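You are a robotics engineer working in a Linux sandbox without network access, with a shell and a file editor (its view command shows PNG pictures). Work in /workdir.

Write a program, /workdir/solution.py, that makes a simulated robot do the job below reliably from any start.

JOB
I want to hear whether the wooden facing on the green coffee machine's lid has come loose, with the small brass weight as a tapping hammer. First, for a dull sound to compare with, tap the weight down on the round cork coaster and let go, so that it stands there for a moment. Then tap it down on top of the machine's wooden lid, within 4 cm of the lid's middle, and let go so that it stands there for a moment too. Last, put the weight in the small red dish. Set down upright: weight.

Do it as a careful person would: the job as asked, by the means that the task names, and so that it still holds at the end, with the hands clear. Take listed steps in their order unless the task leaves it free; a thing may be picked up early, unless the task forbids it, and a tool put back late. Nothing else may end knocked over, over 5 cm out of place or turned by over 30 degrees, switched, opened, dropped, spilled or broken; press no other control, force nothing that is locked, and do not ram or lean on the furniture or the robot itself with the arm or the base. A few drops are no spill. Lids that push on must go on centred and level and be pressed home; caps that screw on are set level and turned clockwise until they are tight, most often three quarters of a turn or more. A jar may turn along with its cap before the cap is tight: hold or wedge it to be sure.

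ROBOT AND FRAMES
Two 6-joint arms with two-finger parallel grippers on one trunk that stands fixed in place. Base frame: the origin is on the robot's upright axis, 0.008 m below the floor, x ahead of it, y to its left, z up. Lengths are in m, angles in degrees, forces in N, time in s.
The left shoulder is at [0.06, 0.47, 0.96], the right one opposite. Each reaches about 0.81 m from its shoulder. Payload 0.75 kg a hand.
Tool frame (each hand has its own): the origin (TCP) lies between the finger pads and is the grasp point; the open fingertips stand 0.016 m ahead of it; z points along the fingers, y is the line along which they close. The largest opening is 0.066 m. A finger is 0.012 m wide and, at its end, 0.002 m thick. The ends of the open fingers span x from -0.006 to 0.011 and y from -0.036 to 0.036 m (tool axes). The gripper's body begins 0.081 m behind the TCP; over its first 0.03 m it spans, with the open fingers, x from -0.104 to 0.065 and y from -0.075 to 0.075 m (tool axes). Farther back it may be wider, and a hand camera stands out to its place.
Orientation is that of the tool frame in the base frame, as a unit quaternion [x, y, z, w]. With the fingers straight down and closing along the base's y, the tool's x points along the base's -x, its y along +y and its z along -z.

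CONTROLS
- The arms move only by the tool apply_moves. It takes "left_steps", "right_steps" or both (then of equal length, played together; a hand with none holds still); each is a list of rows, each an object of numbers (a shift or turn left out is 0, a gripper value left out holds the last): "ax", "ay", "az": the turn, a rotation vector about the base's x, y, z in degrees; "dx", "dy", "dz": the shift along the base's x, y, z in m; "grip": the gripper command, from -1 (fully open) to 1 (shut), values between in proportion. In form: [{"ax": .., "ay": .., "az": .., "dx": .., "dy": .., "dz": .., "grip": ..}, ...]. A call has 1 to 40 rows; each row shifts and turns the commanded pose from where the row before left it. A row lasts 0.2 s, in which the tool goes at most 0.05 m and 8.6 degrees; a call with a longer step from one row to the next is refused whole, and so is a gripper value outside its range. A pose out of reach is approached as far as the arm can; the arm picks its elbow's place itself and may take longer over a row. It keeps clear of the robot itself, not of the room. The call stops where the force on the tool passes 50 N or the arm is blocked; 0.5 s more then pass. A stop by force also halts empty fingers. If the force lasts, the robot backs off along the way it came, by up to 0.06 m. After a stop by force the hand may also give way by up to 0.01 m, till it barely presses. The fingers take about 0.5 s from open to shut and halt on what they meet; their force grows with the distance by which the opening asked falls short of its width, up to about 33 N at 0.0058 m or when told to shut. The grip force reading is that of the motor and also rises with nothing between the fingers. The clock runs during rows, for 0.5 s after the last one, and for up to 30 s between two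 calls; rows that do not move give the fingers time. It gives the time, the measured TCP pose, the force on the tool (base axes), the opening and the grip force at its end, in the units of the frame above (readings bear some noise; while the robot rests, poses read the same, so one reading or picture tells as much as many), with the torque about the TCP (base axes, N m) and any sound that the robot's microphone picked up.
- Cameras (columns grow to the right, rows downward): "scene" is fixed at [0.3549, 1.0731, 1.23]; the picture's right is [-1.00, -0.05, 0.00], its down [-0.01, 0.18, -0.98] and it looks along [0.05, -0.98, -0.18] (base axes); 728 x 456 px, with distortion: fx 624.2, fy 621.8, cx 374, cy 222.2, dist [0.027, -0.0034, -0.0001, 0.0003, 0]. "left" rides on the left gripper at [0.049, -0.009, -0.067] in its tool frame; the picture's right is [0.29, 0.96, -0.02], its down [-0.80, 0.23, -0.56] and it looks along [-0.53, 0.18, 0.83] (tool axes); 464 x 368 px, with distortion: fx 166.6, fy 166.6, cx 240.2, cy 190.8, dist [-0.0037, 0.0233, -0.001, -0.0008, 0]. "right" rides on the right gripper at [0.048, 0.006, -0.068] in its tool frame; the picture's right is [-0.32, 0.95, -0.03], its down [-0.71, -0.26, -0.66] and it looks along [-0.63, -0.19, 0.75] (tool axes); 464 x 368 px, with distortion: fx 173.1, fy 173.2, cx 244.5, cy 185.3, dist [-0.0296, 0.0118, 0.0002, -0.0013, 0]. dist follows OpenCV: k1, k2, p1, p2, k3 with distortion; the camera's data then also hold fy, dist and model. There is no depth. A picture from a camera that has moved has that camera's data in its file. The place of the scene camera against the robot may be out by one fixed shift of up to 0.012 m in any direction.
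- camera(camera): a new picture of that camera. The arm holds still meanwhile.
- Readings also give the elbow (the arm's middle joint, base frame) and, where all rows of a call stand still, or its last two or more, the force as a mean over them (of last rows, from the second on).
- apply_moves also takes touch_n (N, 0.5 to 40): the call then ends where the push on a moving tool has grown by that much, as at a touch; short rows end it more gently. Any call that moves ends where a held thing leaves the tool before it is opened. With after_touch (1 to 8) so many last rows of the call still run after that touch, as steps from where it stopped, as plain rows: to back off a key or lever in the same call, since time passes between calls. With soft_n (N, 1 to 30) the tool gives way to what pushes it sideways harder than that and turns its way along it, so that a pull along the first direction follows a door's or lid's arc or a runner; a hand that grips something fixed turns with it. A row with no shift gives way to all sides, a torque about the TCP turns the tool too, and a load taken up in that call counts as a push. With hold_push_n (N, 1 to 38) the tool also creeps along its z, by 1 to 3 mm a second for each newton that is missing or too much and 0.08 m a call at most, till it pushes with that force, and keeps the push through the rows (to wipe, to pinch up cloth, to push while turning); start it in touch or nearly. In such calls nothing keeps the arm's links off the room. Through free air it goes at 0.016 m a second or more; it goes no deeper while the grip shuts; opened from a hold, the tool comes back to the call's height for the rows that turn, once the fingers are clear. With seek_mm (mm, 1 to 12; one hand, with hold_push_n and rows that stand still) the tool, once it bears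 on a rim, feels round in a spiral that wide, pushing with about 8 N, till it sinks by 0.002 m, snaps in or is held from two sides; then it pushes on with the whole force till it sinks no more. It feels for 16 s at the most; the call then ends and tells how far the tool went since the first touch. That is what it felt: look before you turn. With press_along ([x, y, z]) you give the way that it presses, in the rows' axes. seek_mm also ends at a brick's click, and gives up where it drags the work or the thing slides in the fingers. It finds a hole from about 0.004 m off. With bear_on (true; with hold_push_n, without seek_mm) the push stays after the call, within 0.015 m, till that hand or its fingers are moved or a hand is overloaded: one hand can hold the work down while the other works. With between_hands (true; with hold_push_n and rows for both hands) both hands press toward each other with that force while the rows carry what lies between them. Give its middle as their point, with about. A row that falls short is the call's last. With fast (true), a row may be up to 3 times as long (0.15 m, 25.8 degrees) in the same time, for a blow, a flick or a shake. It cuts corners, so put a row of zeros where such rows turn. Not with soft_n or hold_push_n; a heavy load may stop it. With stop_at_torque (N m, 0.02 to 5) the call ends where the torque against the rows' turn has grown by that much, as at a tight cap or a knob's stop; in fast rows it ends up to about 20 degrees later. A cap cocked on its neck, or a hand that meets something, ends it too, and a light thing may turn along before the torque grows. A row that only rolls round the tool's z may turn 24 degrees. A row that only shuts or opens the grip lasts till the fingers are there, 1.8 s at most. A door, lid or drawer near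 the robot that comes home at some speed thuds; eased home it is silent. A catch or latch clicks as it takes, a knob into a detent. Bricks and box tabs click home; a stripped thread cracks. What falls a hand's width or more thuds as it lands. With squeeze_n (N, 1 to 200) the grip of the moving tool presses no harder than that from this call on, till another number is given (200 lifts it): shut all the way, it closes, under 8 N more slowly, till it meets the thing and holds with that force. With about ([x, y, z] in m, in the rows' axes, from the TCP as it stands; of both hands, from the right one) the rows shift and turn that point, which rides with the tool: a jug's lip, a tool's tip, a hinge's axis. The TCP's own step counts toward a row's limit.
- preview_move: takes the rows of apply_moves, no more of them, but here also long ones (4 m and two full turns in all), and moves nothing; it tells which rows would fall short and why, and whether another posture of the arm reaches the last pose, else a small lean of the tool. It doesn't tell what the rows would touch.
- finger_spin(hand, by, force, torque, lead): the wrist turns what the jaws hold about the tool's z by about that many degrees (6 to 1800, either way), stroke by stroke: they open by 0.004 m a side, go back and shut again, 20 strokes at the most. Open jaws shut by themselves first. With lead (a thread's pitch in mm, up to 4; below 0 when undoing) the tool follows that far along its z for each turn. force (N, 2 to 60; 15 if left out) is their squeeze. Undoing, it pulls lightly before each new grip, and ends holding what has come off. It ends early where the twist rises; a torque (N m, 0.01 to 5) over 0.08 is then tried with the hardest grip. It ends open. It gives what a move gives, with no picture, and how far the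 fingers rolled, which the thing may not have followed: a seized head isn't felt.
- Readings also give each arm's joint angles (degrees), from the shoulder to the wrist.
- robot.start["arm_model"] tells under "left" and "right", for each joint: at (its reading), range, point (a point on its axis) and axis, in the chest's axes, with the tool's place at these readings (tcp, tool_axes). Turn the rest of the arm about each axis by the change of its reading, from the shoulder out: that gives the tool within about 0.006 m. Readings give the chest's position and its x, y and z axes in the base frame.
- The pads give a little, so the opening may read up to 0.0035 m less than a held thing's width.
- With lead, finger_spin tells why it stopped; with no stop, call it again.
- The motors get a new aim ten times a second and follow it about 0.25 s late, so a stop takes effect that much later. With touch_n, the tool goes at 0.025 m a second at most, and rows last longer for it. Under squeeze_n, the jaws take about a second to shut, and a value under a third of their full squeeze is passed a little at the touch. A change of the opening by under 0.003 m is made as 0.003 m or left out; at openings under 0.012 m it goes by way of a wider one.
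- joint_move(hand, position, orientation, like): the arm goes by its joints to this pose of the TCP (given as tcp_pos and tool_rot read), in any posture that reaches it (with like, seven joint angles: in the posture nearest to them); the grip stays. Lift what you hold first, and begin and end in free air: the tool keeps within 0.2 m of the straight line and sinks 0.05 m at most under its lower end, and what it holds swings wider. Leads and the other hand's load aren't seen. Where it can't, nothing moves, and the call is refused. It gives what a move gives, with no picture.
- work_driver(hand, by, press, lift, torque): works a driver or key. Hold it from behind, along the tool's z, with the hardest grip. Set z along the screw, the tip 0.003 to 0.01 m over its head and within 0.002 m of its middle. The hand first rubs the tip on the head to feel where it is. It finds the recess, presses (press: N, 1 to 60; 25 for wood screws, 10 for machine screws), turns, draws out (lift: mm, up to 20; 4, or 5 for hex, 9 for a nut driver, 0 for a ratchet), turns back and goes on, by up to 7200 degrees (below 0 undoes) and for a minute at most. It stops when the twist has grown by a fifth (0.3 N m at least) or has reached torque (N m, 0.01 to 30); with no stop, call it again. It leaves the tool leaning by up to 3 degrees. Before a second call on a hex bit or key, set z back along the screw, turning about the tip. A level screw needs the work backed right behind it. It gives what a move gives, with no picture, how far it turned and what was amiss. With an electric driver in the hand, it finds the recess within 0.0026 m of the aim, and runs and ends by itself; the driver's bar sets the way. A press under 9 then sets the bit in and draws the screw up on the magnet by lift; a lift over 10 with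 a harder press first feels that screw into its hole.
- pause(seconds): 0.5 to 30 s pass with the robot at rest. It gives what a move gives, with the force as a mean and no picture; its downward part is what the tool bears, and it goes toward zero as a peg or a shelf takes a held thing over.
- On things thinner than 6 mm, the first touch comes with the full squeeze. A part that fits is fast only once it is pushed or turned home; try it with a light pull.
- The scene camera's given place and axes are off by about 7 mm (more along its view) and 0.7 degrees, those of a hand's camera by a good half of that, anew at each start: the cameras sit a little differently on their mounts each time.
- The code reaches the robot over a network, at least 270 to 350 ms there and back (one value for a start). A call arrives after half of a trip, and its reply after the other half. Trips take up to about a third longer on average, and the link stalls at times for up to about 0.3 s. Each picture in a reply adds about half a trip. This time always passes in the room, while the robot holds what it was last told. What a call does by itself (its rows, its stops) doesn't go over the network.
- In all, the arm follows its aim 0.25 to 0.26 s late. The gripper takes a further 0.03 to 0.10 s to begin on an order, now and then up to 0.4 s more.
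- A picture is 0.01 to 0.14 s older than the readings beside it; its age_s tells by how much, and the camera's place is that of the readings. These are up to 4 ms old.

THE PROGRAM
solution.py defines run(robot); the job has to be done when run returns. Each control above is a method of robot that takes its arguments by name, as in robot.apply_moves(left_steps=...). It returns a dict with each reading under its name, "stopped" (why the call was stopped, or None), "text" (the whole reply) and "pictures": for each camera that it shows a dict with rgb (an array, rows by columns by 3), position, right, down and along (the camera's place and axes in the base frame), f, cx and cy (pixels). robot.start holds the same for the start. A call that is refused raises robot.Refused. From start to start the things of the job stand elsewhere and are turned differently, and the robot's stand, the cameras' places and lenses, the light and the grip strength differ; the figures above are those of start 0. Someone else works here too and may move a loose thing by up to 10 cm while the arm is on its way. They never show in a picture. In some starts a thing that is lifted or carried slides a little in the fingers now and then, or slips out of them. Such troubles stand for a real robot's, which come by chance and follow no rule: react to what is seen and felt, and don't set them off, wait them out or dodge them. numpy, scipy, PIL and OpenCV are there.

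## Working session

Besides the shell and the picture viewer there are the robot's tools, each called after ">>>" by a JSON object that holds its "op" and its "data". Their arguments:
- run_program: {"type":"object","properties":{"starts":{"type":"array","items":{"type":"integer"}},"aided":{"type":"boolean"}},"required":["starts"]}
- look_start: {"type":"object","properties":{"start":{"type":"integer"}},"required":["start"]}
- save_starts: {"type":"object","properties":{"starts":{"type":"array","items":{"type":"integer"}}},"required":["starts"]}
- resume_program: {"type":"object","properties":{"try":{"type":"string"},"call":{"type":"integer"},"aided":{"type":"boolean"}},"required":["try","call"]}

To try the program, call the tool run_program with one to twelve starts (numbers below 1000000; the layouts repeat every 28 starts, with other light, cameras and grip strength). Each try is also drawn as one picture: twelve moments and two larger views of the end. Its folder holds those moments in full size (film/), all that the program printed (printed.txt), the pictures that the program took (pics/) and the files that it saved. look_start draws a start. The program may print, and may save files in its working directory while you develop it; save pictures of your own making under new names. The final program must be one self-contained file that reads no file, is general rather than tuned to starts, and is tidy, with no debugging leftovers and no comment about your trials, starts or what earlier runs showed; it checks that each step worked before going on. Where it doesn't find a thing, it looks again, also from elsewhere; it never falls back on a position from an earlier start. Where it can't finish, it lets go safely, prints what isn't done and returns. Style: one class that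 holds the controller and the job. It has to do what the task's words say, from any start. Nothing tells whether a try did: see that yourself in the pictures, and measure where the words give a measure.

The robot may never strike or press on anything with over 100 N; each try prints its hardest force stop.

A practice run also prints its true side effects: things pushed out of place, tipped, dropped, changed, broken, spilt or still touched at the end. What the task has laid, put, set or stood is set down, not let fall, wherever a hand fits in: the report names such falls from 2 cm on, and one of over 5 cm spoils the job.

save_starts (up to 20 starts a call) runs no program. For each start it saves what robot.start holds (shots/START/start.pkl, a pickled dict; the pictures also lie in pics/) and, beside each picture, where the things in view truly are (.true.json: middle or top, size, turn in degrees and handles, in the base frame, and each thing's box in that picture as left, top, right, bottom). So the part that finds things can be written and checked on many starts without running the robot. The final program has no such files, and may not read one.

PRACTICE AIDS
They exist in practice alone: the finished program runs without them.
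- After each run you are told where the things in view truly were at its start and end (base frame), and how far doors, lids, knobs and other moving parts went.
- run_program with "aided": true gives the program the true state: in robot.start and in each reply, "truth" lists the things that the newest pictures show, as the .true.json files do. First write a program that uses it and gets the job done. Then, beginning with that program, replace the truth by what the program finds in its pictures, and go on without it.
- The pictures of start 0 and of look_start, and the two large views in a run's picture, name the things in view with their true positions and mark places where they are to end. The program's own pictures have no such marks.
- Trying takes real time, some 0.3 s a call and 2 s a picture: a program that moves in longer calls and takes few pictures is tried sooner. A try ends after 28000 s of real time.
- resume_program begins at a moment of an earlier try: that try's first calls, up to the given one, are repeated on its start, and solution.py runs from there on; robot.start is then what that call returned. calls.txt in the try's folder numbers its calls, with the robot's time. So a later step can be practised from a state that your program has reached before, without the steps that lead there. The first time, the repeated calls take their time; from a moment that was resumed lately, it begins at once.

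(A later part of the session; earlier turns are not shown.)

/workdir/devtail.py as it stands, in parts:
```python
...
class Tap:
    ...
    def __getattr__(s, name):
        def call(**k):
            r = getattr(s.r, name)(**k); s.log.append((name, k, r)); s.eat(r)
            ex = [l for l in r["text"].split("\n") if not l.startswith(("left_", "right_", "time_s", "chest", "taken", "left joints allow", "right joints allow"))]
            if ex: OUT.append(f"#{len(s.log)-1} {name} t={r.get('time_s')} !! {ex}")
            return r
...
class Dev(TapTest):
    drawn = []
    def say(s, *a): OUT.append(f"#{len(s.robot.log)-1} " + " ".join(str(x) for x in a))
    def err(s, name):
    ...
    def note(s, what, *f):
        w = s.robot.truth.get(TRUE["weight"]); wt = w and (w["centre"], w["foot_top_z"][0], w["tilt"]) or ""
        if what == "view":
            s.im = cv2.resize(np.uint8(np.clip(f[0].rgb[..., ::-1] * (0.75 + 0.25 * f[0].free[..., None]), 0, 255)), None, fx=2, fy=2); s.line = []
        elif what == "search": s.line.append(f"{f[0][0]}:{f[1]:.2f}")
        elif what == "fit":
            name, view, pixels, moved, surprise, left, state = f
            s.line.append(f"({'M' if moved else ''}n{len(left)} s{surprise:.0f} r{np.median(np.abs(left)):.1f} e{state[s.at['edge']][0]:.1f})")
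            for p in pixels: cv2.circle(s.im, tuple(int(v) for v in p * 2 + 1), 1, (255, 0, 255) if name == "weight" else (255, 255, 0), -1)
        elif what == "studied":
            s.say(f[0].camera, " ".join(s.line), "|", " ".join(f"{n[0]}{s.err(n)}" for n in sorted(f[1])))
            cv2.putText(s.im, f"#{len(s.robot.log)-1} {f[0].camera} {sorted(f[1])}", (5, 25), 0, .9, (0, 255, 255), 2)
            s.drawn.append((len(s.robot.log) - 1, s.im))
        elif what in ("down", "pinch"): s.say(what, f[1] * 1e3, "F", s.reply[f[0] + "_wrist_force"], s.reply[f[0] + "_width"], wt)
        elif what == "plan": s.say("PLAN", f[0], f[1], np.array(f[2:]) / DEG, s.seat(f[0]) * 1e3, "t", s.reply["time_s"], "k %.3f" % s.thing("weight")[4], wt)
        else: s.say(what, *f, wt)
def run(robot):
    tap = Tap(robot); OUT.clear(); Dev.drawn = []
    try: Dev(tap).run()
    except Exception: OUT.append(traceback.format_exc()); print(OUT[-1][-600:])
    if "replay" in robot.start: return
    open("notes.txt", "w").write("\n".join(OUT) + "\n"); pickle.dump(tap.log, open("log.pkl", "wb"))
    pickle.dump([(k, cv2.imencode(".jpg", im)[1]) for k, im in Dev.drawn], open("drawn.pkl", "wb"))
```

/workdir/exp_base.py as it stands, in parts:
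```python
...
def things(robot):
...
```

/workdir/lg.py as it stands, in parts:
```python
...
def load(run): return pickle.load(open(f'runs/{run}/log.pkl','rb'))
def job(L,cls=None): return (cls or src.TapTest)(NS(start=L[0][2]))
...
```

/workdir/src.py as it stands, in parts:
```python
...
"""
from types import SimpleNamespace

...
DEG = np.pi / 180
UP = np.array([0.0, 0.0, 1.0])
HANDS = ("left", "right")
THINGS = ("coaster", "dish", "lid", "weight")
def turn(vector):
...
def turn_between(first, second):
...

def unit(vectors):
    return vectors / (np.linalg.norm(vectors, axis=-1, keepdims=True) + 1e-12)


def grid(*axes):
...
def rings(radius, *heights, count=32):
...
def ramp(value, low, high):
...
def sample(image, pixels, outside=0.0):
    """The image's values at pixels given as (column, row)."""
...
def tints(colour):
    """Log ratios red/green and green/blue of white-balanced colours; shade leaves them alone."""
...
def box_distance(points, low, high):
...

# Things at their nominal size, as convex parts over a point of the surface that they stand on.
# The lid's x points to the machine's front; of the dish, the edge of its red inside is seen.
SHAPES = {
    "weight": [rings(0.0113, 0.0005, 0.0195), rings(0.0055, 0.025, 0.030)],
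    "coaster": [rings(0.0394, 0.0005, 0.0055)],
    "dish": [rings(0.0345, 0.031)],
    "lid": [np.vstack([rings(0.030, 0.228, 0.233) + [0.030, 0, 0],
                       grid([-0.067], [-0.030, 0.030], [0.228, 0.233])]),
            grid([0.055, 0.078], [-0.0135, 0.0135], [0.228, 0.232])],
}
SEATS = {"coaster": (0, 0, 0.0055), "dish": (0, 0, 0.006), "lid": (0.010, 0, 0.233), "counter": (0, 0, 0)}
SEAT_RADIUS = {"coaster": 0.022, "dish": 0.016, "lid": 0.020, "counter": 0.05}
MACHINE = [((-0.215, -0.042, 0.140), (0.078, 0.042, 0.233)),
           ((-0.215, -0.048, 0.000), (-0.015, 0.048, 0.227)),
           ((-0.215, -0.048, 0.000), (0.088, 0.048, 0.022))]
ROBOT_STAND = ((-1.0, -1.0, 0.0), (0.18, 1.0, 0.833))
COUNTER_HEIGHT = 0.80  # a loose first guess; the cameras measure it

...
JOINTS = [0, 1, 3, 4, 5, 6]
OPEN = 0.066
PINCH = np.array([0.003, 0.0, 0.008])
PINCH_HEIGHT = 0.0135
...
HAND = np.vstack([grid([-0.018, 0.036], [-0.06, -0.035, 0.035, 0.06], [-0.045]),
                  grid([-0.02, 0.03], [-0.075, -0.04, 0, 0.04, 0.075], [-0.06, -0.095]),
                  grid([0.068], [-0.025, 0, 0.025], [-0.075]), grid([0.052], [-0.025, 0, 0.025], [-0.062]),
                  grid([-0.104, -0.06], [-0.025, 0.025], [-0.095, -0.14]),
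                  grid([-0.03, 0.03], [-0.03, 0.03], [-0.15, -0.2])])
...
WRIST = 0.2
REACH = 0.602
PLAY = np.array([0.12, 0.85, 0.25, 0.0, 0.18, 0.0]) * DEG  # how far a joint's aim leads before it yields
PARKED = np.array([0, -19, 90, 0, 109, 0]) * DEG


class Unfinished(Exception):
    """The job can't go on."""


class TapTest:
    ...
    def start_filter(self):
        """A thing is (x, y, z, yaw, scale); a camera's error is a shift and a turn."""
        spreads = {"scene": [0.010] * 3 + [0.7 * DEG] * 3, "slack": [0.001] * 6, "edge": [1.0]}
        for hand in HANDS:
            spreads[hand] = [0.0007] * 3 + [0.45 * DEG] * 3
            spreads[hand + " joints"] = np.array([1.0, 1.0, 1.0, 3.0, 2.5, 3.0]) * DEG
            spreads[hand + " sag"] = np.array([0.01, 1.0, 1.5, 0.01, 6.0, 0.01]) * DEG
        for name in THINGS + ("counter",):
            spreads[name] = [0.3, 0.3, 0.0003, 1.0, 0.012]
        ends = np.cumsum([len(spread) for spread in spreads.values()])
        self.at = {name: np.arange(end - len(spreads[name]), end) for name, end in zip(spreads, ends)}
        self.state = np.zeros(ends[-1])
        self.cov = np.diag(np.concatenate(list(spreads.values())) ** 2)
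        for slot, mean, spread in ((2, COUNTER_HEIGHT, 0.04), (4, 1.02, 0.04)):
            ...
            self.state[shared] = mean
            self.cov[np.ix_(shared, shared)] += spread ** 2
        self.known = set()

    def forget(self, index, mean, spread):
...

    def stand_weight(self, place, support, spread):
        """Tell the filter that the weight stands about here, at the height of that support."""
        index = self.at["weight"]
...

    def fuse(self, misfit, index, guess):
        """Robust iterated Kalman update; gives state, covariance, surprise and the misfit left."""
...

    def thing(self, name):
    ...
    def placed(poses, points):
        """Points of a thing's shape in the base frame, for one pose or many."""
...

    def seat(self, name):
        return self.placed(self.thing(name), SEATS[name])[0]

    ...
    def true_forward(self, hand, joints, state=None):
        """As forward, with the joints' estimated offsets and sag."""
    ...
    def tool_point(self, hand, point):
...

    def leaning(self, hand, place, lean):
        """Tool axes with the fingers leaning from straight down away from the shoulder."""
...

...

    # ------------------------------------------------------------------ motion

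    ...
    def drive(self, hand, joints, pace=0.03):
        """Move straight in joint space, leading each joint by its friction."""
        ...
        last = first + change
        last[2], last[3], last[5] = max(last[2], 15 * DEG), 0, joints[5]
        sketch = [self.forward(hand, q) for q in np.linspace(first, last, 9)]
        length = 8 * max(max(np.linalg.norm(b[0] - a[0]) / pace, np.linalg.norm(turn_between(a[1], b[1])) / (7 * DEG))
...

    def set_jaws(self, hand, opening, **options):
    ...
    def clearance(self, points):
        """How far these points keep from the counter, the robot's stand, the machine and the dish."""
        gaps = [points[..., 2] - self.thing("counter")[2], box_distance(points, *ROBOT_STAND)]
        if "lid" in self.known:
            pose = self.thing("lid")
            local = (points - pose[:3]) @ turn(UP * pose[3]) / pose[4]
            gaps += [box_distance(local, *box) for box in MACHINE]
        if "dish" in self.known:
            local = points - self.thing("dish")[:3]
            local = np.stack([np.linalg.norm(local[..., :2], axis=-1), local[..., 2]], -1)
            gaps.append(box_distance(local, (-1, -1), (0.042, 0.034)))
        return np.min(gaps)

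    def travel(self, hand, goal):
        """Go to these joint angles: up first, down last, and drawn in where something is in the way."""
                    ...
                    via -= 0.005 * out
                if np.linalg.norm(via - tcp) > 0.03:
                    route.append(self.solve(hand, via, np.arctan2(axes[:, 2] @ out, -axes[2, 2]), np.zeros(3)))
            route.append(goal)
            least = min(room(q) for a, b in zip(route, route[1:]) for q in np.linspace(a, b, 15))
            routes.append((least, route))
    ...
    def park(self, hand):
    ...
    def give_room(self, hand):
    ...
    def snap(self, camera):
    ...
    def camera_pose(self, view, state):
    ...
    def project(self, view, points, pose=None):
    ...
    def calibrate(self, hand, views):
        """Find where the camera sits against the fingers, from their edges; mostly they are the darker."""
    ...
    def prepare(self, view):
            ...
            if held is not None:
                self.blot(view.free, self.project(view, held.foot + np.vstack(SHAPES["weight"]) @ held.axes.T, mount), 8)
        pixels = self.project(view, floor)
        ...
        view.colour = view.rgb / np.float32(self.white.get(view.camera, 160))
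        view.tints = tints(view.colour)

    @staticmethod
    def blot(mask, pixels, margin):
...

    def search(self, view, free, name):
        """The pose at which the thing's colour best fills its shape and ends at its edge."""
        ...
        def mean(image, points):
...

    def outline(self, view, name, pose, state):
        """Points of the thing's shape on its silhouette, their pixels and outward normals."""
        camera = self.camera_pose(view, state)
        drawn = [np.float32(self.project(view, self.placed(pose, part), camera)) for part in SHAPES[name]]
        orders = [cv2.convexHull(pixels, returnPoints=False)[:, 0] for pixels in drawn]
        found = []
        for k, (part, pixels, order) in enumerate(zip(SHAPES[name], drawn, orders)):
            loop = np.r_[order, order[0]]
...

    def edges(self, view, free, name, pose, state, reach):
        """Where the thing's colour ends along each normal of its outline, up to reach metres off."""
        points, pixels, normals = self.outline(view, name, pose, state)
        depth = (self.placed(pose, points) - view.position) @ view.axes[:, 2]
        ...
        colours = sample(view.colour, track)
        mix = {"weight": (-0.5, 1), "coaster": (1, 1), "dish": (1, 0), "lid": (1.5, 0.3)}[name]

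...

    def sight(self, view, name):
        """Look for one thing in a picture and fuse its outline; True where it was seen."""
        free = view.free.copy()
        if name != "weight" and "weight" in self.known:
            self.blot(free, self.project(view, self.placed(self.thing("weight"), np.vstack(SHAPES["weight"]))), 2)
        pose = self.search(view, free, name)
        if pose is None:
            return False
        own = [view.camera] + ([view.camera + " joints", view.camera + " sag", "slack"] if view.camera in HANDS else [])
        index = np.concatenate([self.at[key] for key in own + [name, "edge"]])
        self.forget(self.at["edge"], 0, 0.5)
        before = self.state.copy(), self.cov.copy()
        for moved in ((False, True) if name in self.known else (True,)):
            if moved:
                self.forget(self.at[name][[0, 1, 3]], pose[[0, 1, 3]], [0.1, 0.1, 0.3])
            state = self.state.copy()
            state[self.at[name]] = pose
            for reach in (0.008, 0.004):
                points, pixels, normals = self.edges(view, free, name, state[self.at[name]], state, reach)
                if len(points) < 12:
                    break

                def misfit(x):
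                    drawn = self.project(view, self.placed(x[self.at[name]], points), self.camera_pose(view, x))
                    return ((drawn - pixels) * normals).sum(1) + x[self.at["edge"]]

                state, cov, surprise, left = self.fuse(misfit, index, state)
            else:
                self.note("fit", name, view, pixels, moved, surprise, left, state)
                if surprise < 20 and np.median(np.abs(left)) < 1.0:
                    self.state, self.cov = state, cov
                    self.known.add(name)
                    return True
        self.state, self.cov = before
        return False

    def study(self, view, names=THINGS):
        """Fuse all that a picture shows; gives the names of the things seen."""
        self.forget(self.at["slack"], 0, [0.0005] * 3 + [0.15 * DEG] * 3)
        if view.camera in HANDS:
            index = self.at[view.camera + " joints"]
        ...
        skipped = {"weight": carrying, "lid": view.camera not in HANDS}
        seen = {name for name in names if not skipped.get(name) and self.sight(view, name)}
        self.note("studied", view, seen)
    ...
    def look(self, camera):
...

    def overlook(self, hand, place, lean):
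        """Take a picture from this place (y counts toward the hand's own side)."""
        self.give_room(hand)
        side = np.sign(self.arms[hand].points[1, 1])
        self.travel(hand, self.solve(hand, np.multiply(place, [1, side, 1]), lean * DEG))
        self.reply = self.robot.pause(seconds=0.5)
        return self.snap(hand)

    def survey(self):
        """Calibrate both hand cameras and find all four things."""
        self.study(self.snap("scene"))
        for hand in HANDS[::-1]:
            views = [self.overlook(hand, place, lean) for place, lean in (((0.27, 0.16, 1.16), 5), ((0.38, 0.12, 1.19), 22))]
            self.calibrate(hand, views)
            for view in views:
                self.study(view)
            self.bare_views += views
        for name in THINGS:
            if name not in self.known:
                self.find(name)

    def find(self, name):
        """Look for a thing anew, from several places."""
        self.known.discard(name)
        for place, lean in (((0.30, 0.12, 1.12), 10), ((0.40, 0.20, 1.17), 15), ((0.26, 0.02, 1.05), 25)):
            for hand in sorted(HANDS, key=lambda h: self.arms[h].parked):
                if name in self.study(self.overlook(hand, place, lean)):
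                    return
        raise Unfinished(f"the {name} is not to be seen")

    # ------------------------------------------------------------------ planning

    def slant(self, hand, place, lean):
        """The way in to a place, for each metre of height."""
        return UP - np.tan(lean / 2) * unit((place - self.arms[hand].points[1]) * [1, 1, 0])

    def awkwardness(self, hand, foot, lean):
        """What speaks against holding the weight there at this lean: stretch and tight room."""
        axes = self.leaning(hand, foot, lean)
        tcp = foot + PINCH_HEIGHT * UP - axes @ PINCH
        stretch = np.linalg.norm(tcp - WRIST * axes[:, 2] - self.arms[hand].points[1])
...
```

View /workdir/tmp/a.png

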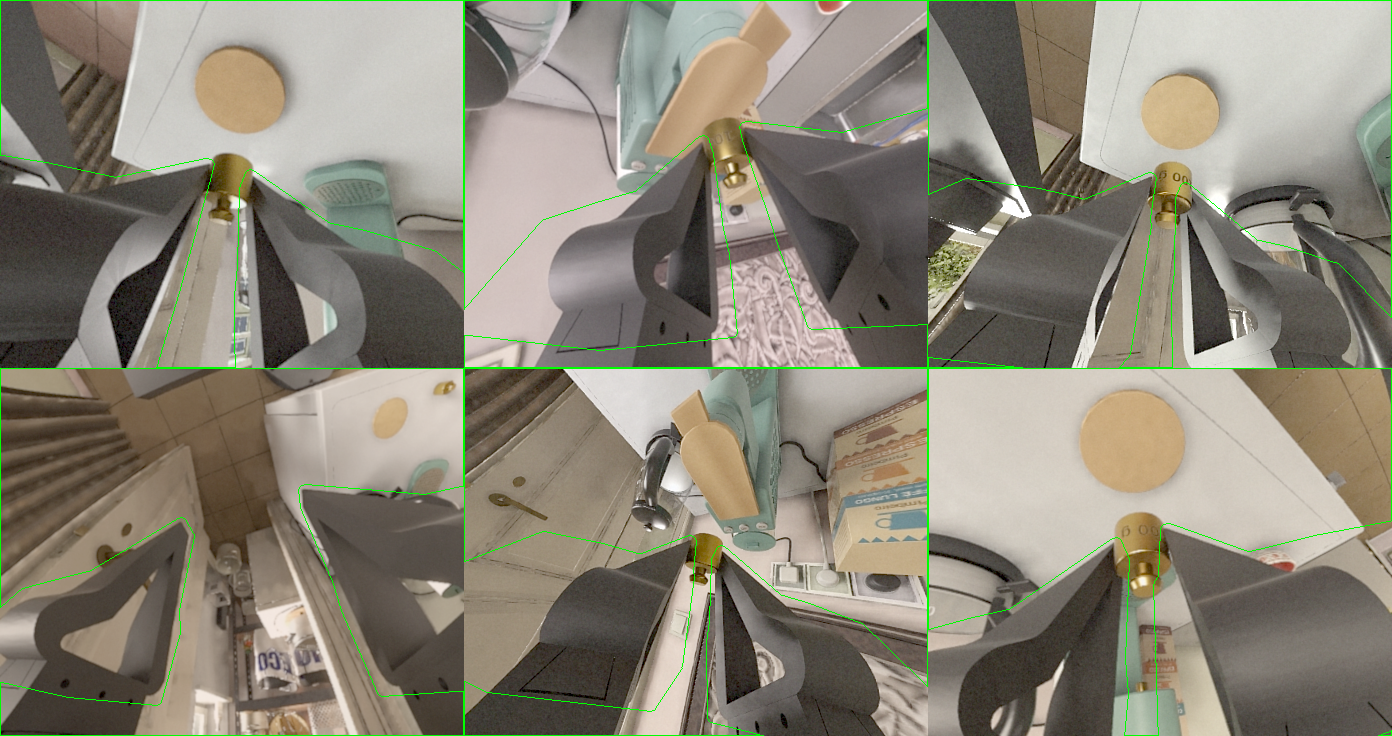

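```bash
cd /workdir && cp src.py src_v1.py && python3 - <<'EOF'
s=open('src.py').read()
def between(a,b,new):
    global s
    i=s.index(a);j=s.index(b,i) if b else len(s)
    s=s[:i]+new+s[j:]
def rep(a,b):
    global s
    assert s.count(a)==1,(a,s.count(a))
    s=s.replace(a,b)

between("# Things at their nominal size","MACHINE = ",'''# Things at their nominal size, as convex parts over a point of the surface that they stand on.
# The lid's x points to the machine's front, a lying weight's to its knob.  Of the dish, the edge
# of its red inside is seen; the weight's side mirrors that red, so that only its top shows there.
WEIGHT = [rings(0.0113, 0.0005, 0.0195), rings(0.0055, 0.025, 0.030)]
SHAPES = {
    "weight": WEIGHT,
    "weight's top": [rings(0.0113, 0.0195), WEIGHT[1]],
    "lying weight": [part[:, ::-1] + [-0.010, 0, 0.0113] for part in WEIGHT],
    "coaster": [rings(0.0394, 0.0005, 0.0055)],
    "dish": [rings(0.0345, 0.031)],
    "lid": [np.vstack([rings(0.030, 0.228, 0.233) + [0.030, 0, 0],
                       grid([-0.067], [-0.030, 0.030], [0.228, 0.233])]),
            grid([0.055, 0.078], [-0.0135, 0.0135], [0.228, 0.232])],
}
SEATS = {"coaster": (0, 0, 0.0055), "dish": (0, 0, 0.006), "lid": (0.010, 0, 0.233), "counter": (0, 0, 0)}
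SEAT_RADIUS = 0.022
''')
rep('''class Unfinished''','''Stance = namedtuple("Stance", "lean twist", defaults=[0.0])
Grip = namedtuple("Grip", "cost hand stance upright")


class Unfinished''')
rep("from types import","from collections import namedtuple\nfrom types import")
rep('''        self.known = set()
''','''        self.known, self.support, self.form = set(), "counter", "weight"
''')
between("    def stand_weight","    def fuse",'''    def rest_weight(self, support):
        """Tie the weight's height to that of its support."""
        height, link = self.at["weight"][2], np.eye(len(self.state))
        link[height] = 0
        link[height, self.at[support][[2, 4]]] = 1, SEATS[support][2]
        self.state, self.cov = link @ self.state, link @ self.cov @ link.T
        self.cov[height, height] += 0.001 ** 2

''')
between("    def leaning","    # ------------------------------------------------------------------ motion",'''    def bearing(self, hand, place):
        out = place - self.arms[hand].points[1]
        return np.arctan2(out[1], out[0])

    def tool_axes(self, hand, place, stance):
        """The fingers lean from straight down away from the shoulder, then twist about the upright."""
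        return turn(UP * (self.bearing(hand, place) + stance.twist)) @ turn([0, np.pi - stance.lean, 0])

    def solve(self, hand, place, stance, point=PINCH):
        """Joint readings at which this point of the tool truly is at that place."""
        axes, weights = self.tool_axes(hand, place, stance), np.array([1, 1, 1, 0.1, 0.1, 0.02])

        def settle(free):
            for _ in range(40):
                tcp, now, jacobian = self.true_forward(hand, joints)
                jacobian[:3] += np.cross(jacobian[3:].T, now @ point).T
                error = np.r_[place - tcp - now @ point, turn_between(now, axes)] * weights
                slope = jacobian[:, free] * weights[:, None]
                step = np.linalg.solve(slope.T @ slope + 1e-6 * np.eye(len(free)), slope.T @ error)
                joints[free] += step * min(1, 0.3 / (np.abs(step).max() + 1e-12))
                joints[2] = max(joints[2], 19 * DEG)
                if np.abs(step).max() < 1e-5:
                    break

        joints = np.array([-self.bearing(hand, place), 0.2, 1.6, 0, max(1.3 - stance.lean, 0.6), stance.twist])
        if stance.twist:
            settle([0, 1, 2, 3, 4, 5])
        roll, reading = joints[3] * (abs(joints[3]) > 4 * DEG), self.joints(hand)[3]
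        joints[3] = reading if abs(roll - reading) < 2 * DEG else roll
        settle([0, 1, 2, 4, 5])
        return joints

''')
rep('''        last[2], last[3], last[5] = max(last[2], 15 * DEG), 0, joints[5]
''','''        last[2], last[5] = max(last[2], 15 * DEG), joints[5]
        last[3] *= abs(last[3]) > 2.5 * DEG  # only an unrolled forearm lets the wrist pass straight
''')
rep('''        gaps = [points[..., 2] - self.thing("counter")[2], box_distance(points, *ROBOT_STAND)]
        if "lid" in self.known:
            pose = self.thing("lid")
            local = (points - pose[:3]) @ turn(UP * pose[3]) / pose[4]
            gaps += [box_distance(local, *box) for box in MACHINE]
        if "dish" in self.known:
            local = points - self.thing("dish")[:3]
            local = np.stack([np.linalg.norm(local[..., :2], axis=-1), local[..., 2]], -1)
            gaps.append(box_distance(local, (-1, -1), (0.042, 0.034)))
        return np.min(gaps)
''','''        x, y, z = np.moveaxis(self.local("dish", points), -1, 0)
        return np.min([points[..., 2] - self.thing("counter")[2], box_distance(points, *ROBOT_STAND),
                       box_distance(np.stack([np.hypot(x, y), z], -1), (-1, -1), (0.042, 0.034)),
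                       *(box_distance(self.local("lid", points), *box) for box in MACHINE)])
''')
rep('''    def seat(self''','''    def local(self, name, points):
        pose = self.thing(name)
        return (points - pose[:3]) @ turn(UP * pose[3]) / pose[4]

    def seat(self''')
rep('''                if np.linalg.norm(via - tcp) > 0.03:
                    route.append(self.solve(hand, via, np.arctan2(axes[:, 2] @ out, -axes[2, 2]), np.zeros(3)))
''','''                if np.linalg.norm(via - tcp) > 0.03:
                    stance = Stance(np.arctan2(axes[:, 2] @ out, -axes[2, 2]))
                    route.append(self.solve(hand, via, stance, np.zeros(3)))
''')
rep('np.vstack(SHAPES["weight"]) @ held.axes.T','np.vstack(WEIGHT) @ held.axes.T')

between("    def search(self","    def outline",'''    def coverage(self, view, free, image, points):
        """The image's mean over those of the points that show, and their share."""
        pixels = self.project(view, points)
        shown = sample(free, pixels) > 0.99
        return (sample(image, pixels) * shown).sum(-1) / np.maximum(shown.sum(-1), 1), shown.mean(-1)

    def candidates(self, name):
        """Poses that a thing may have, and what it would rest on."""
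        pose = self.thing(name)
        if name in self.known:
            span = np.arange(-0.132, 0.133, 0.004 if name == "lid" else 0.003)
            places = pose[:2] + grid(span, span)
        else:
            places = grid(np.arange(0.16, 0.8, 0.005), np.arange(-0.42, 0.46, 0.005))
        poses = np.c_[places, np.tile(pose[2:], (len(places), 1))]
        if name != "weight":
            return poses, np.full(len(poses), "counter")
        coaster, dish, lid = (self.local(other, poses[:, :3])[:, :2] for other in THINGS[:3])
        on = {"coaster": np.hypot(*coaster.T) < 0.040, "dish": np.hypot(*dish.T) < 0.022,
              "lid": box_distance(lid, (-0.13, -0.035), (0.07, 0.035)) < 0}
        on["counter"] = ~on["coaster"] & ~on["lid"] & (np.hypot(*dish.T) > 0.040)
        supports = np.repeat(list(on), [chosen.sum() for chosen in on.values()])
        poses = np.vstack([poses[chosen] for chosen in on.values()])
        for support in on:
            poses[supports == support, 2] = self.seat(support)[2]
        return poses, supports

    def search(self, view, free, name):
        """The pose at which the thing's colour best fills its shape and ends at its edge."""
        likeness, height = self.likeness(name, *view.tints), SHAPES[name][0][:, 2].max()
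        if name == "weight":
            inner = rings(0.006, 0.012, 0.018, count=6)
        elif name == "lid":
            inner = grid(np.linspace(-0.058, 0.04, 6), [-0.02, 0, 0.02], [height])
            outer = np.vstack([grid(np.linspace(-0.06, 0.04, 6), [-0.044, 0.044], [height]),
                               grid([-0.078, 0.094], [-0.02, 0, 0.02], [height]), grid([0.07], [-0.03, 0.03], [height])])
        else:
            radius = SHAPES[name][0][:, 0].max()
            inner = np.vstack([rings(0.82 * radius, height, count=16), rings(0.4 * radius, height, count=6)])
            outer = rings(1.25 * radius, height, count=20)
        poses, supports = self.candidates(name)
        likely = self.coverage(view, free, likeness, self.placed(poses, inner[::3] * [0.6, 0.6, 1]))[0] > 0.2
        poses, supports, last = poses[likely], supports[likely], self.thing(name)
        if not len(poses):
            return None
        if name == "lid":
            yaws = last[3] + np.arange(-8, 9, 4) * DEG if name in self.known else np.arange(124, 237, 8) * DEG
            poses, supports = np.repeat(poses, len(yaws), 0), np.repeat(supports, len(yaws))
            poses[:, 3] = np.resize(yaws, len(poses))
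        if name == "weight":
            middle = self.placed(poses, [0, 0, 0.015])
            sight = unit(middle - view.position)
            across, halo = unit(np.cross(sight, view.axes[:, 1])), rings(0.022, 0, count=14)
            around = middle + halo[:, :1] * across + halo[:, 1:2] * np.cross(sight, across)
        else:
            around = self.placed(poses, outer)
        filled, shown = self.coverage(view, free, likeness, self.placed(poses, inner))
        spilt, shown_around = self.coverage(view, free, likeness, around)
        score = (filled - spilt) * (np.minimum(shown, shown_around) > (0.6 if name == "weight" else 0.35))
        if name == "weight":
            score *= np.where(supports == "counter", ramp(self.coverage(view, free, view.bare, around)[0], 0.05, 0.25), 1)
        if name in self.known:
            score -= 0.08 * ramp(np.linalg.norm(poses[:, :3] - last[:3], axis=1), 0, 0.03)
        elif name == "lid":
            casing = np.vstack([grid([-0.085, -0.12], [-0.02, 0.02], [0.227]), grid([-0.04, 0.04], [0], [0.15, 0.17])])
            green = self.coverage(view, free, self.likeness("machine", *view.tints), self.placed(poses, casing))[0]
            score *= ramp(green, 0.1, 0.4)
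        best = score.argmax()
        self.note("search", name, score[best])
        return SimpleNamespace(pose=poses[best], support=str(supports[best]), form=name, score=score[best])

    def tell_form(self, view, found):
        """Settle whether the weight stands or lies, and which way, by the silhouette that fits best."""
        standing = "weight's top" if found.support == "dish" else "weight"
        probe = self.project(view, self.placed(found.pose, [[0, 0, 0.014], [0.001, 0, 0.014], [0, 0.001, 0.014]]))
        slope = (probe[1:] - probe[0]).T / 0.001
        half, slip = (int(min(size * np.linalg.norm(slope, 2), 90)) + 2 for size in (0.022, 0.008))
        size = 2 * (half + slip) + 1
        patch = cv2.getRectSubPix(np.float32(self.likeness("weight", *view.tints)), (size, size), probe[0].tolist())
        forms = [(standing, 0)] + [("lying weight", yaw) for yaw in np.arange(0, 360, 10) * DEG]
        fits = []
        for form, yaw in forms:
            pose, mask = np.r_[found.pose[:3], yaw, found.pose[4]], np.ones((8 * half + 4,) * 2, np.float32)
            for part in SHAPES[form]:
                self.blot(mask, 4 * (self.project(view, self.placed(pose, part)) - probe[0] + half) + 1.5, 0)
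            mask = cv2.resize(1 - mask, None, fx=0.25, fy=0.25, interpolation=cv2.INTER_AREA)
            _, match, _, corner = cv2.minMaxLoc(cv2.matchTemplate(patch, mask, cv2.TM_CCOEFF_NORMED))
            pose[:2] += np.linalg.lstsq(slope, np.subtract(corner, slip), rcond=0.2)[0]
            familiar = (form == "lying weight") == (self.form == "lying weight")
            fits.append((match + familiar * (0.02 + 0.3 / half), form, pose))
        self.note("form", fits, half)
        _, found.form, found.pose = max(fits, key=lambda fit: fit[0])

''')
rep('''    def outline(self, view, name, pose, state):''','''    def outline(self, view, form, pose, state):''')
rep('''camera)) for part in SHAPES[name]]''','''camera)) for part in SHAPES[form]]''')
rep('''zip(SHAPES[name], drawn, orders)''','''zip(SHAPES[form], drawn, orders)''')
rep('''    def edges(self, view, free, name, pose, state, reach):''','''    def edges(self, view, free, form, pose, state, reach):''')
rep('''self.outline(view, name, pose, state)''','''self.outline(view, form, pose, state)''')
rep('''{"weight": (-0.5, 1), "coaster": (1, 1), "dish": (1, 0), "lid": (1.5, 0.3)}[name]''','''{"coaster": (1, 1), "dish": (1, 0), "lid": (1.5, 0.3)}.get(form, (-0.5, 1))''')
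rep('''        view.tints = tints(view.colour)
''','''        view.tints = tints(view.colour)
        view.bare = np.float32((np.hypot(*view.tints) < 0.18) & (view.colour.min(-1) > 0.4))
''')
between("    def sight(self","    def study",'''    def sight(self, view, name):
        """Look for one thing in a picture and fuse its outline; True where it was seen."""
        free, slots = view.free.copy(), self.at[name]
        if name != "weight" and "weight" in self.known:
            self.blot(free, self.project(view, self.placed(self.thing("weight"), np.vstack(SHAPES[self.form]))), 2)
        found, needed = self.search(view, free, name), 0.15 if name == "weight" else 0.4
        if found is None or found.score < needed:
            return False
        unchanged = name in self.known
        if name == "weight":
            self.tell_form(view, found)
            unchanged = unchanged and (found.support, found.form) == (self.support, self.form)
        if unchanged:
            found.pose[3] = self.thing(name)[3] + wrap(found.pose[3] - self.thing(name)[3])
        own = [view.camera] + ([view.camera + " joints", view.camera + " sag", "slack"] if view.camera in HANDS else [])
        index = np.concatenate([self.at[key] for key in own + [name, "edge"]])
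        self.forget(self.at["edge"], 0, 0.5)
        before = self.state.copy(), self.cov.copy()
        for moved in [False] * unchanged + [True] * bool(found.score > needed + 0.2):
            if moved:
                self.forget(slots[[0, 1, 3]], found.pose[[0, 1, 3]], [0.1, 0.1, 0.3])
                if name == "weight":
                    self.rest_weight(found.support)
            state = self.state.copy()
            state[slots] = found.pose
            for reach in (0.008, 0.004):
                points, pixels, normals = self.edges(view, free, found.form, state[slots], state, reach)
                if len(points) < 12:
                    break

                def misfit(x):
                    drawn = self.project(view, self.placed(x[slots], points), self.camera_pose(view, x))
                    return ((drawn - pixels) * normals).sum(1) + x[self.at["edge"]]

                state, cov, surprise, left = self.fuse(misfit, index, state)
            else:
                self.note("fit", name, view, pixels, moved, surprise, left, state)
                if surprise < 20 and np.median(np.abs(left)) < 1.2:
                    self.state, self.cov = state, cov
                    self.known.add(name)
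                    if name == "weight":
                        self.support, self.form = found.support, found.form
                    return True
        self.state, self.cov = before
        return False

''')
rep('''def unit(''','''def wrap(angle):
    return (angle + np.pi) % (2 * np.pi) - np.pi


def unit(''')
between("    def overlook",None,'''    def overlook(self, hand, place, lean):
        """Take a picture from this place (y counts toward the hand's own side)."""
        self.give_room(hand)
        side = np.sign(self.arms[hand].points[1, 1])
        self.travel(hand, self.solve(hand, np.multiply(place, [1, side, 1]), Stance(lean * DEG)))
        self.reply = self.robot.pause(seconds=0.5)
        return self.snap(hand)

    def survey(self):
        """Calibrate both hand cameras and find the things."""
        first = {camera: self.make_view(camera, picture) for camera, picture in self.robot.start["pictures"].items()}
        self.study(first["scene"])
        for hand in HANDS[::-1]:
            views = [self.overlook(hand, (0.27, 0.16, 1.16), 5)]
            self.set_jaws(hand, NARROW)
            views.append(self.snap(hand))
            self.set_jaws(hand, OPEN)
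            views.append(self.overlook(hand, (0.38, 0.12, 1.19), 22))
            self.calibrate(hand, views + [first[hand]])
            for view in views[::2]:
                self.study(view)
                self.bare_views.append(view)
        for name in THINGS:
            self.find(name)

    def find(self, name):
        """Look for a thing from one place after another, unless it is known where it is."""
        hands = sorted(HANDS, key=lambda hand: (self.arms[hand].held is None, self.arms[hand].parked))
        for hand in hands:
            for place, lean in LOOKOUTS:
                if name not in self.known:
                    self.study(self.overlook(hand, place, lean))
        if name not in self.known:
            raise Unfinished(f"the {name} is not to be seen")

    # ------------------------------------------------------------------ planning

    def slant(self, hand, place, stance):
        """The way in to a place, for each metre of height."""
        heading = self.bearing(hand, place) + stance.twist
        return UP - np.tan(stance.lean / 2) * np.array([np.cos(heading), np.sin(heading), 0])

    def awkwardness(self, hand, foot, stance, support):
        """What speaks against holding the weight there in this stance: stretch and tight room."""
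        axes = self.tool_axes(hand, foot, stance)
        tcp = foot + PINCH_HEIGHT * UP - axes @ PINCH
        arm = tcp - WRIST * axes[:, 2] - self.arms[hand].points[1]
        stretch = np.linalg.norm(arm)
        if stretch > REACH or (support == "dish" and abs(stance.lean) > 27 * DEG):
            return np.inf
        forearm = turn(unit(np.cross(UP, arm)) * np.arccos(stretch / ARM_LENGTH)) @ unit(arm)
        bend = np.arccos(np.clip(forearm @ axes[:, 2], -1, 1)) / DEG
        way = np.array([0, 0.04, 0.08])[:, None, None] * self.slant(hand, foot, stance)
        room = self.clearance(tcp + HAND @ axes.T + way)
        if room < 0.003 or bend > 112 or (stance.twist and bend < 22):
            return np.inf
        return ((max(0, stretch - 0.585) / 0.008) ** 2 + (max(0, 0.03 - room) / 0.008) ** 2
                + ((abs(stance.lean) / DEG - 22) / 20) ** 2 + (stance.lean < 0) + bool(stance.twist) * (6 + abs(stance.twist)))

    def grips(self, hand, foot, support, form, twists=(0,)):
        """Ways to take the weight there, each with the lean at which it can then be stood up."""
        if form == "lying weight":
            knob = self.thing("weight")[3] - self.bearing(hand, foot)
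            options = [(Stance(side * lean, twist * (abs(twist) > 12 * DEG)), side * (lean - np.pi / 2))
                       for side, twist in ((1, wrap(knob + np.pi)), (-1, wrap(knob)))
                       for lean in np.arange(16, 51, 4) * DEG if abs(twist) < 135 * DEG]
        else:
            options = [(Stance(lean, twist * DEG), lean) for lean in np.arange(0, 57, 2) * DEG for twist in twists]
        for stance, upright in options:
            cost = self.awkwardness(hand, foot, stance, support) + 0.3 * self.arms[hand].parked
            lean = np.clip(upright, *LEANS) if form == "lying weight" else upright
            if np.isfinite(cost):
                yield Grip(cost + ((upright - lean) / (6 * DEG)) ** 2, hand, stance, lean)

    def best_grip(self, grips, seat, support):
        """The grip that serves best for setting the weight down there, with its whole cost."""
        extra = {(hand, lean): self.awkwardness(hand, seat, Stance(lean), support)
                 for hand, lean in {(grip.hand, grip.upright) for grip in grips}}
        return min((grip._replace(cost=grip.cost + extra[grip.hand, grip.upright]) for grip in grips),
                   default=Grip(np.inf, None, None, None))

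    def bare_spots(self):
        for spot in grid(np.arange(0.28, 0.47, 0.035), np.arange(-0.21, 0.22, 0.035), [self.thing("counter")[2]]):
            points = spot + np.vstack([rings(radius, 0, count=12) for radius in (0.015, 0.035, 0.055)])
            bare = np.any([sample(view.bare * view.free, self.project(view, points)) > 0.99 for view in self.bare_views], 0)
            if bare.mean() > 0.97 and min(np.linalg.norm(self.local(name, spot)) for name in ("coaster", "dish")) > 0.08:
                yield spot

    def plan(self, grips, target):
        """Which of these grips to use, and where to go with it: to the target, or first to the counter."""
        seat, goal = self.seat(target), target
        grip = self.best_grip(grips, seat, target)
        if self.form == "lying weight":
            grip = grip._replace(cost=np.inf)
        for spot in self.bare_spots() if grip.cost > 12 else ():
            first = self.best_grip(grips, spot, "counter")
            if first.cost + 6 < grip.cost:
                onward = [other for hand in HANDS for other in self.grips(hand, spot, "counter", "weight")]
                cost = first.cost + 6 + self.best_grip(onward, seat, target).cost
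                if cost < grip.cost:
                    grip, goal = first._replace(cost=cost), "counter"
                    self.forget(self.at["counter"][:2], spot[:2], 0.001)
        if not np.isfinite(grip.cost):
            raise Unfinished(f"no hand can take the weight to the {target}")
        self.note("plan", goal, grip)
        return grip, goal

    # ------------------------------------------------------------------ the job

    def carrier(self):
        """The hand that holds the weight; one that has lost it is opened."""
        for hand, arm in self.arms.items():
            if arm.held is not None and not self.holds(hand):
                print("The weight slipped out of the fingers.")
                arm.held, self.form = None, "weight"
                self.withdraw(hand, 0.03)
                self.set_jaws(hand, OPEN)
        return next((hand for hand, arm in self.arms.items() if arm.held is not None), None)

    def holds(self, hand):
        return self.reply[hand + "_width"] > 0.003

    def approach(self, hand, name, where, stance, point, heights):
        """Come down over a thing, looking at each height; False where it is lost or has changed."""
        form = self.form
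        for height in heights:
            place = where()
            joints = self.solve(hand, place + height * self.slant(hand, place, stance), stance, point)
            if not (self.travel(hand, joints) if height == HOVER else self.drive(hand, joints, 0.015)):
                return False
            if self.arms[hand].held is not None and not self.holds(hand):
                return False
            if name not in self.look(hand) | {"counter"} and name not in self.look(hand):
                if name == "weight" or height > 0.04:
                    self.known.discard(name)
                    return False
            if np.linalg.norm(where() - place) > max(0.008, height / 4) or self.form != form:
                return False
        return True

    def withdraw(self, hand, height):
        """Back off upward, the way the hand came in."""
        tcp, axes, _ = self.true_forward(hand, self.joints(hand))
        place = tcp + axes @ PINCH
        twist = wrap(np.arctan2(-axes[0, 1], axes[1, 1]) - self.bearing(hand, place))
        stance = Stance(np.arctan2(-axes[2, 0], -axes[2, 2]), twist * (abs(twist) > 11 * DEG))
        self.drive(hand, self.solve(hand, place + height * self.slant(hand, place, stance), stance), 0.015)

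    def pick(self, grip):
        """Take the weight by its body; False where that did not work."""
        _, hand, stance, upright = grip
        lying = self.form == "lying weight"

        def where():
            return self.thing("weight")[:3] + PINCH_HEIGHT * UP

        self.give_room(hand)
        if not self.approach(hand, "weight", where, stance, PINCH, (HOVER, 0.05, 0.03)):
            return False
        if self.support == "dish":
            self.set_jaws(hand, NARROW)
        if not self.approach(hand, "weight", where, stance, PINCH, (0.012,)):
            return False
        for height in (0.004, 0.0005, 0, 0, 0):
            arrived = self.drive(hand, self.solve(hand, where() + height * UP, stance))
            error = where() - self.tool_point(hand, PINCH)
            self.note("pinch", hand, error)
            if not arrived or np.linalg.norm(error) > 0.008 + 3 * height:
                return False
            if np.all(np.abs(error) < 0.0015):
                break
        if "weight" not in self.look(hand) or np.linalg.norm(where() - self.tool_point(hand, PINCH)) > 0.005:
            return False
        if not 0.017 < self.set_jaws(hand, 0, squeeze_n=200) < 0.028:
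            self.set_jaws(hand, NARROW)
            return False
        tcp, axes, _ = self.true_forward(hand, self.joints(hand))
        pose = self.thing("weight")
        foot, top = self.placed(pose, [[-0.010, 0, 0.0113], [0.010, 0, 0.0113]] if lying else [[0, 0, 0], UP])
        up = unit((top - foot) @ axes * [1, 0, 1])
        self.arms[hand].held = SimpleNamespace(foot=(foot - tcp) @ axes * [1, 0, 1], stance=Stance(upright),
                                               axes=np.c_[np.cross([0, 1, 0], up), [0, 1, 0], up])
        self.known.discard("weight")
        return True

    def touch_down(self, hand, name):
        """Lower the weight in small steps till it comes no lower, then take the push off."""
        arm, seat = self.arms[hand], self.seat(name)
        heights, leads = [], []
        for _ in range(30):
            heights.append(self.tool_point(hand, arm.held.foot)[2] - seat[2])
            leads.append(arm.aim - self.joints(hand))
            self.note("down", hand, self.tool_point(hand, arm.held.foot) - seat)
            if heights[-1] < -0.015 or not self.holds(hand):
                break
            count = 3 if heights[-1] < 0.005 else 6
            if len(heights) > count and heights[-1 - count] - heights[-1] < 0.002:
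                excess = leads[-1] - leads[-1 - count]
                play, arm.play = arm.play, -np.sign(excess) * PLAY
                eased = self.drive(hand, self.joints(hand) - excess)
                arm.play = play
                return eased and heights[-1] < 0.017
            height = heights[-1] - 0.003
            place = seat + height * UP + max(height - 0.006, 0) * (self.slant(hand, seat, arm.held.stance) - UP)
            if not self.drive(hand, self.solve(hand, place, arm.held.stance, arm.held.foot)):
                break
        return False

    def set_down(self, hand, name):
        """Stand the held weight on a thing, let go and see that it stays there."""
        arm = self.arms[hand]
        held = arm.held
        if not (self.approach(hand, name, lambda: self.seat(name), held.stance, held.foot, (HOVER, 0.05, 0.022))
                and self.touch_down(hand, name)):
            self.withdraw(hand, 0.04)
            return False
        self.forget(self.at["weight"][:2], self.tool_point(hand, held.foot)[:2], 0.003)
        self.rest_weight(name)
        self.known.add("weight")
        self.support, self.form = rest = name, "weight's top" if name == "dish" else "weight"
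        self.set_jaws(hand, NARROW)
        arm.held = None
        self.withdraw(hand, 0.06)
        self.set_jaws(hand, OPEN)
        self.reply = self.robot.pause(seconds=1.5)
        if "weight" not in self.look(hand):
            self.known.discard("weight")
            self.find("weight")
        offset = np.linalg.norm(self.thing("weight")[:3] - self.seat(name))
        return (self.support, self.form) == rest and offset < SEAT_RADIUS

    def bring(self, target):
        """Take the weight from wherever it is and stand it on the target."""
        for _ in range(20):
            hand = self.carrier()
            if target not in self.known:
                self.find(target)
            elif hand:
                _, goal = self.plan([Grip(0, hand, None, self.arms[hand].held.stance.lean)], target)
                if self.set_down(hand, goal) and goal == target:
                    return
            else:
                self.find("weight")
                foot = self.thing("weight")[:3]
                grip, _ = self.plan([grip for hand in HANDS for grip in
                                     self.grips(hand, foot, self.support, self.form, range(-90, 91, 30))], target)
                taken = self.pick(grip)
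                self.withdraw(grip.hand, 0.07 if taken else 0.04)
                if not taken:
                    self.set_jaws(grip.hand, OPEN)
        raise Unfinished(f"the weight did not get to the {target}")

    def let_go(self):
        """Put the weight, if it is still held, on the nearest bare spot of the counter."""
        hand = self.carrier()
        if hand:
            stance = self.arms[hand].held.stance
            for spot in sorted(self.bare_spots(), key=lambda spot: self.awkwardness(hand, spot, stance, "counter"))[:3]:
                if self.carrier():
                    self.forget(self.at["counter"][:2], spot[:2], 0.001)
                    self.set_down(hand, "counter")

    def run(self):
        steps = ["coaster", "lid", "dish"]
        try:
            self.survey()
            while steps:
                self.bring(steps[0])
                print(f"Set down and let go: {steps.pop(0)}.")
        except (Unfinished, self.robot.Refused) as trouble:
            print(f"Not done: {', '.join(steps)} ({trouble}).")
        try:
            self.let_go()
            for hand in HANDS:
                self.park(hand)
        except (Unfinished, self.robot.Refused) as trouble:
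            print(f"The hands are not parked ({trouble}).")

    def note(self, *facts):
        pass


def run(robot):
    TapTest(robot).run()
''')
rep("OPEN = 0.066\n","OPEN, NARROW = 0.066, 0.035\n")
rep("REACH = 0.602\n","ARM_LENGTH, REACH = 0.606, 0.602\nLEANS = (-40 * DEG, 48 * DEG)  # beyond these, the gripper's body comes near the counter\nHOVER = 0.085\n")
rep("PARKED = np.array([0, -19, 90, 0, 109, 0]) * DEG\n\n\n","PARKED = np.array([0, -19, 90, 0, 109, 0]) * DEG\nLOOKOUTS = [((0.34, 0.08, 1.06), 5), ((0.40, 0.20, 1.17), 15), ((0.26, 0.02, 1.05), 25), ((0.32, 0.24, 1.00), 5)]\n\n")
open('src.py','w').write(s)

d=open('devtail.py').read()
d=d.replace('"taken", "left joints','"taken", "stops so far", "left joints')
d=d.replace('''        elif what == "plan": s.say("PLAN", f[0], f[1], np.array(f[2:]) / DEG,''','''        elif what == "form":
            b = 0.02 + 0.3 / f[1]; ly = s.form == "lying weight"
            s.line.append("<st%.2f ly%.2f>" % (f[0][0][0] - b * (not ly), max(x[0] for x in f[0][1:]) - b * ly))
        elif what == "plan": s.say("PLAN", f[0], f[1].hand, "cost %.1f" % f[1].cost, np.r_[f[1].stance or [], f[1].upright] / DEG, s.support, s.form,''')
d=d.replace('''    def say(s''','''    snaps = {}
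    def study(s, view):
        import copy
        s.snaps[len(s.snaps)] = dict(k=view.k, camera=view.camera, state=s.state.copy(), cov=np.array(s.cov), known=set(s.known), support=s.support, form=s.form, white=dict(s.white), held={h: copy.deepcopy(a.held) for h, a in s.arms.items()})
        return TapTest.study(s, view)
    def make_view(s, camera, picture):
        v = TapTest.make_view(s, camera, picture); v.k = len(s.robot.log) - 1; return v
    def say(s''')
d=d.replace('''s.say(f[0].camera, " ".join(s.line), "|",''','''h = f[0].camera; hs = ""
            if h in HANDS and s.arms[h].held is not None and w:
                t, R, _ = s.true_forward(h, s.joints(h)); H = s.arms[h].held
                hs = f"held{((np.array(w['centre']) - t) @ R - H.foot - .0155 * H.axes[:, 2]) @ H.axes * 1e3} tilt{w['tilt']} w{s.reply[h + '_width']}"
            s.say(h, " ".join(s.line), hs, "|",''')
d=d.replace('f"#{len(s.robot.log)-1} {f[0].camera} {sorted','f"#{f[0].k} {f[0].camera} {sorted').replace("s.drawn.append((len(s.robot.log) - 1, s.im))","s.drawn.append((f[0].k, s.im))")
d=d.replace('elif what == "search": s.line.append(f"{f[0][0]}:{f[1]:.2f}")','elif what == "search": s.line += [f"{f[0][0]}:{f[1]:.2f}"] * bool(f[1] > .14)')
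d+='''    pickle.dump(Dev.snaps, open("snaps.pkl", "wb"))
'''
d=d.replace("Dev.drawn = []\n","Dev.drawn = []; Dev.snaps = {}\n")
open('devtail.py','w').write(d)
EOF
sed -i 's/def study(self, view, names=THINGS)/def study(self, view)/; s/seen = {name for name in names if/seen = {name for name in THINGS if/' src.py
cat > t3.py <<'EOF'
from lg import *
from src import *
import time
L=load('007_start0');J=job(L)
print([J.arms[h].axes[0] for h in HANDS], list(L[0][2]['pictures']))
for h in HANDS:
  for lean,tw in [(20,0),(20,40),(40,90),(-35,60),(-35,-120),(40,-130),(-40,0)]:
    p=np.array([.35,0,.81]);st=Stance(lean*DEG,tw*DEG);q=J.solve(h,p,st);t,R,_=J.true_forward(h,q)
    print(h,lean,tw,q/DEG,(t+R@PINCH-p)*1e3,turn_between(R,J.tool_axes(h,p,st))/DEG,'%.1f'%J.awkwardness(h,p-.01*UP,st,'counter'))
import collections
print(collections.Counter(tuple(sorted(pickle.load(open(f,'rb'))['pictures'])) for f in glob.glob('shots/*/start.pkl')))
EOF
python3 t3.py
```

```text
[array([ 0.,  0., -1.]), array([0., 0., 1.])] ['scene', 'right', 'left']
left 20 0 [58.3 37.1 84.5  0.  38.5 -0.1] [ 0.  0. -0.] [ 0. -0.  0.] 0.0
left 20 40 [ 63.3  40.2  78.7 -18.8  48.3  56. ] [ 0. -0.  0.] [ 0. -0.  0.] 6.7
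left 40 90 [ 71.7  57.4  52.1 -39.   83.3 112.6] [ 0.  0. -0.] [-0.  0.  0.] 8.4
left -35 60 [ 65.4  32.8  97.6 137.3 -26.9 394. ] [-7.6  5.3  4.1] [   4.6   22.5 -116.6] inf
left -35 -120 [ 70.4  43.2  79.  -42.4  54.2 -83.5] [-0.  0. -0.] [0. 0. 0.] 10.3
left 40 -130 [ 47.5  33.5 103.5  83.8  29.6 223.3] [-2.6  8.7  6.4] [ 18.6   5.2 -81.8] inf
left -40 0 [ 58.3  78.1  19.    0.  483.   -0. ] [-44.5  72.2 -40.3] [-0. -0. -0.] inf
right 20 0 [58.4 37.1 84.5 -0.1 38.5  0.2] [-0.  0. -0.] [0.  0.  0.1] 0.0
right 20 40 [ 53.3  40.2  78.6  18.8  48.4 304. ] [0. 0. 0.] [0. 0. 0.] 6.7
right 40 90 [ 45.   57.4  52.2  39.   83.3 247.3] [-0.  0. -0.] [-0. -0.  0.] 8.4
right -35 60 [ 69.5  98.   19.  -48.3 137.4 273.2] [ -57.3 -152.9  -98.3] [ 58.6 -22.2  -6.2] inf
right -35 -120 [46.2 43.2 79.  42.4 54.2 83.4] [-0. -0. -0.] [-0. -0.  0.] 9.5
right 40 -130 [  55.9   32.3  101.6 -146.4  -10.5 -206.5] [ 0.3 -2.5 -2. ] [ -11.1   -2.1 -125.7] inf
right -40 0 [ 58.3  25.3 131.4  -0.1 362.    0.2] [ -93.7 -152.   -73.9] [-52.2  32.3   0.1] inf
Counter({('left', 'right', 'scene'): 40})
```

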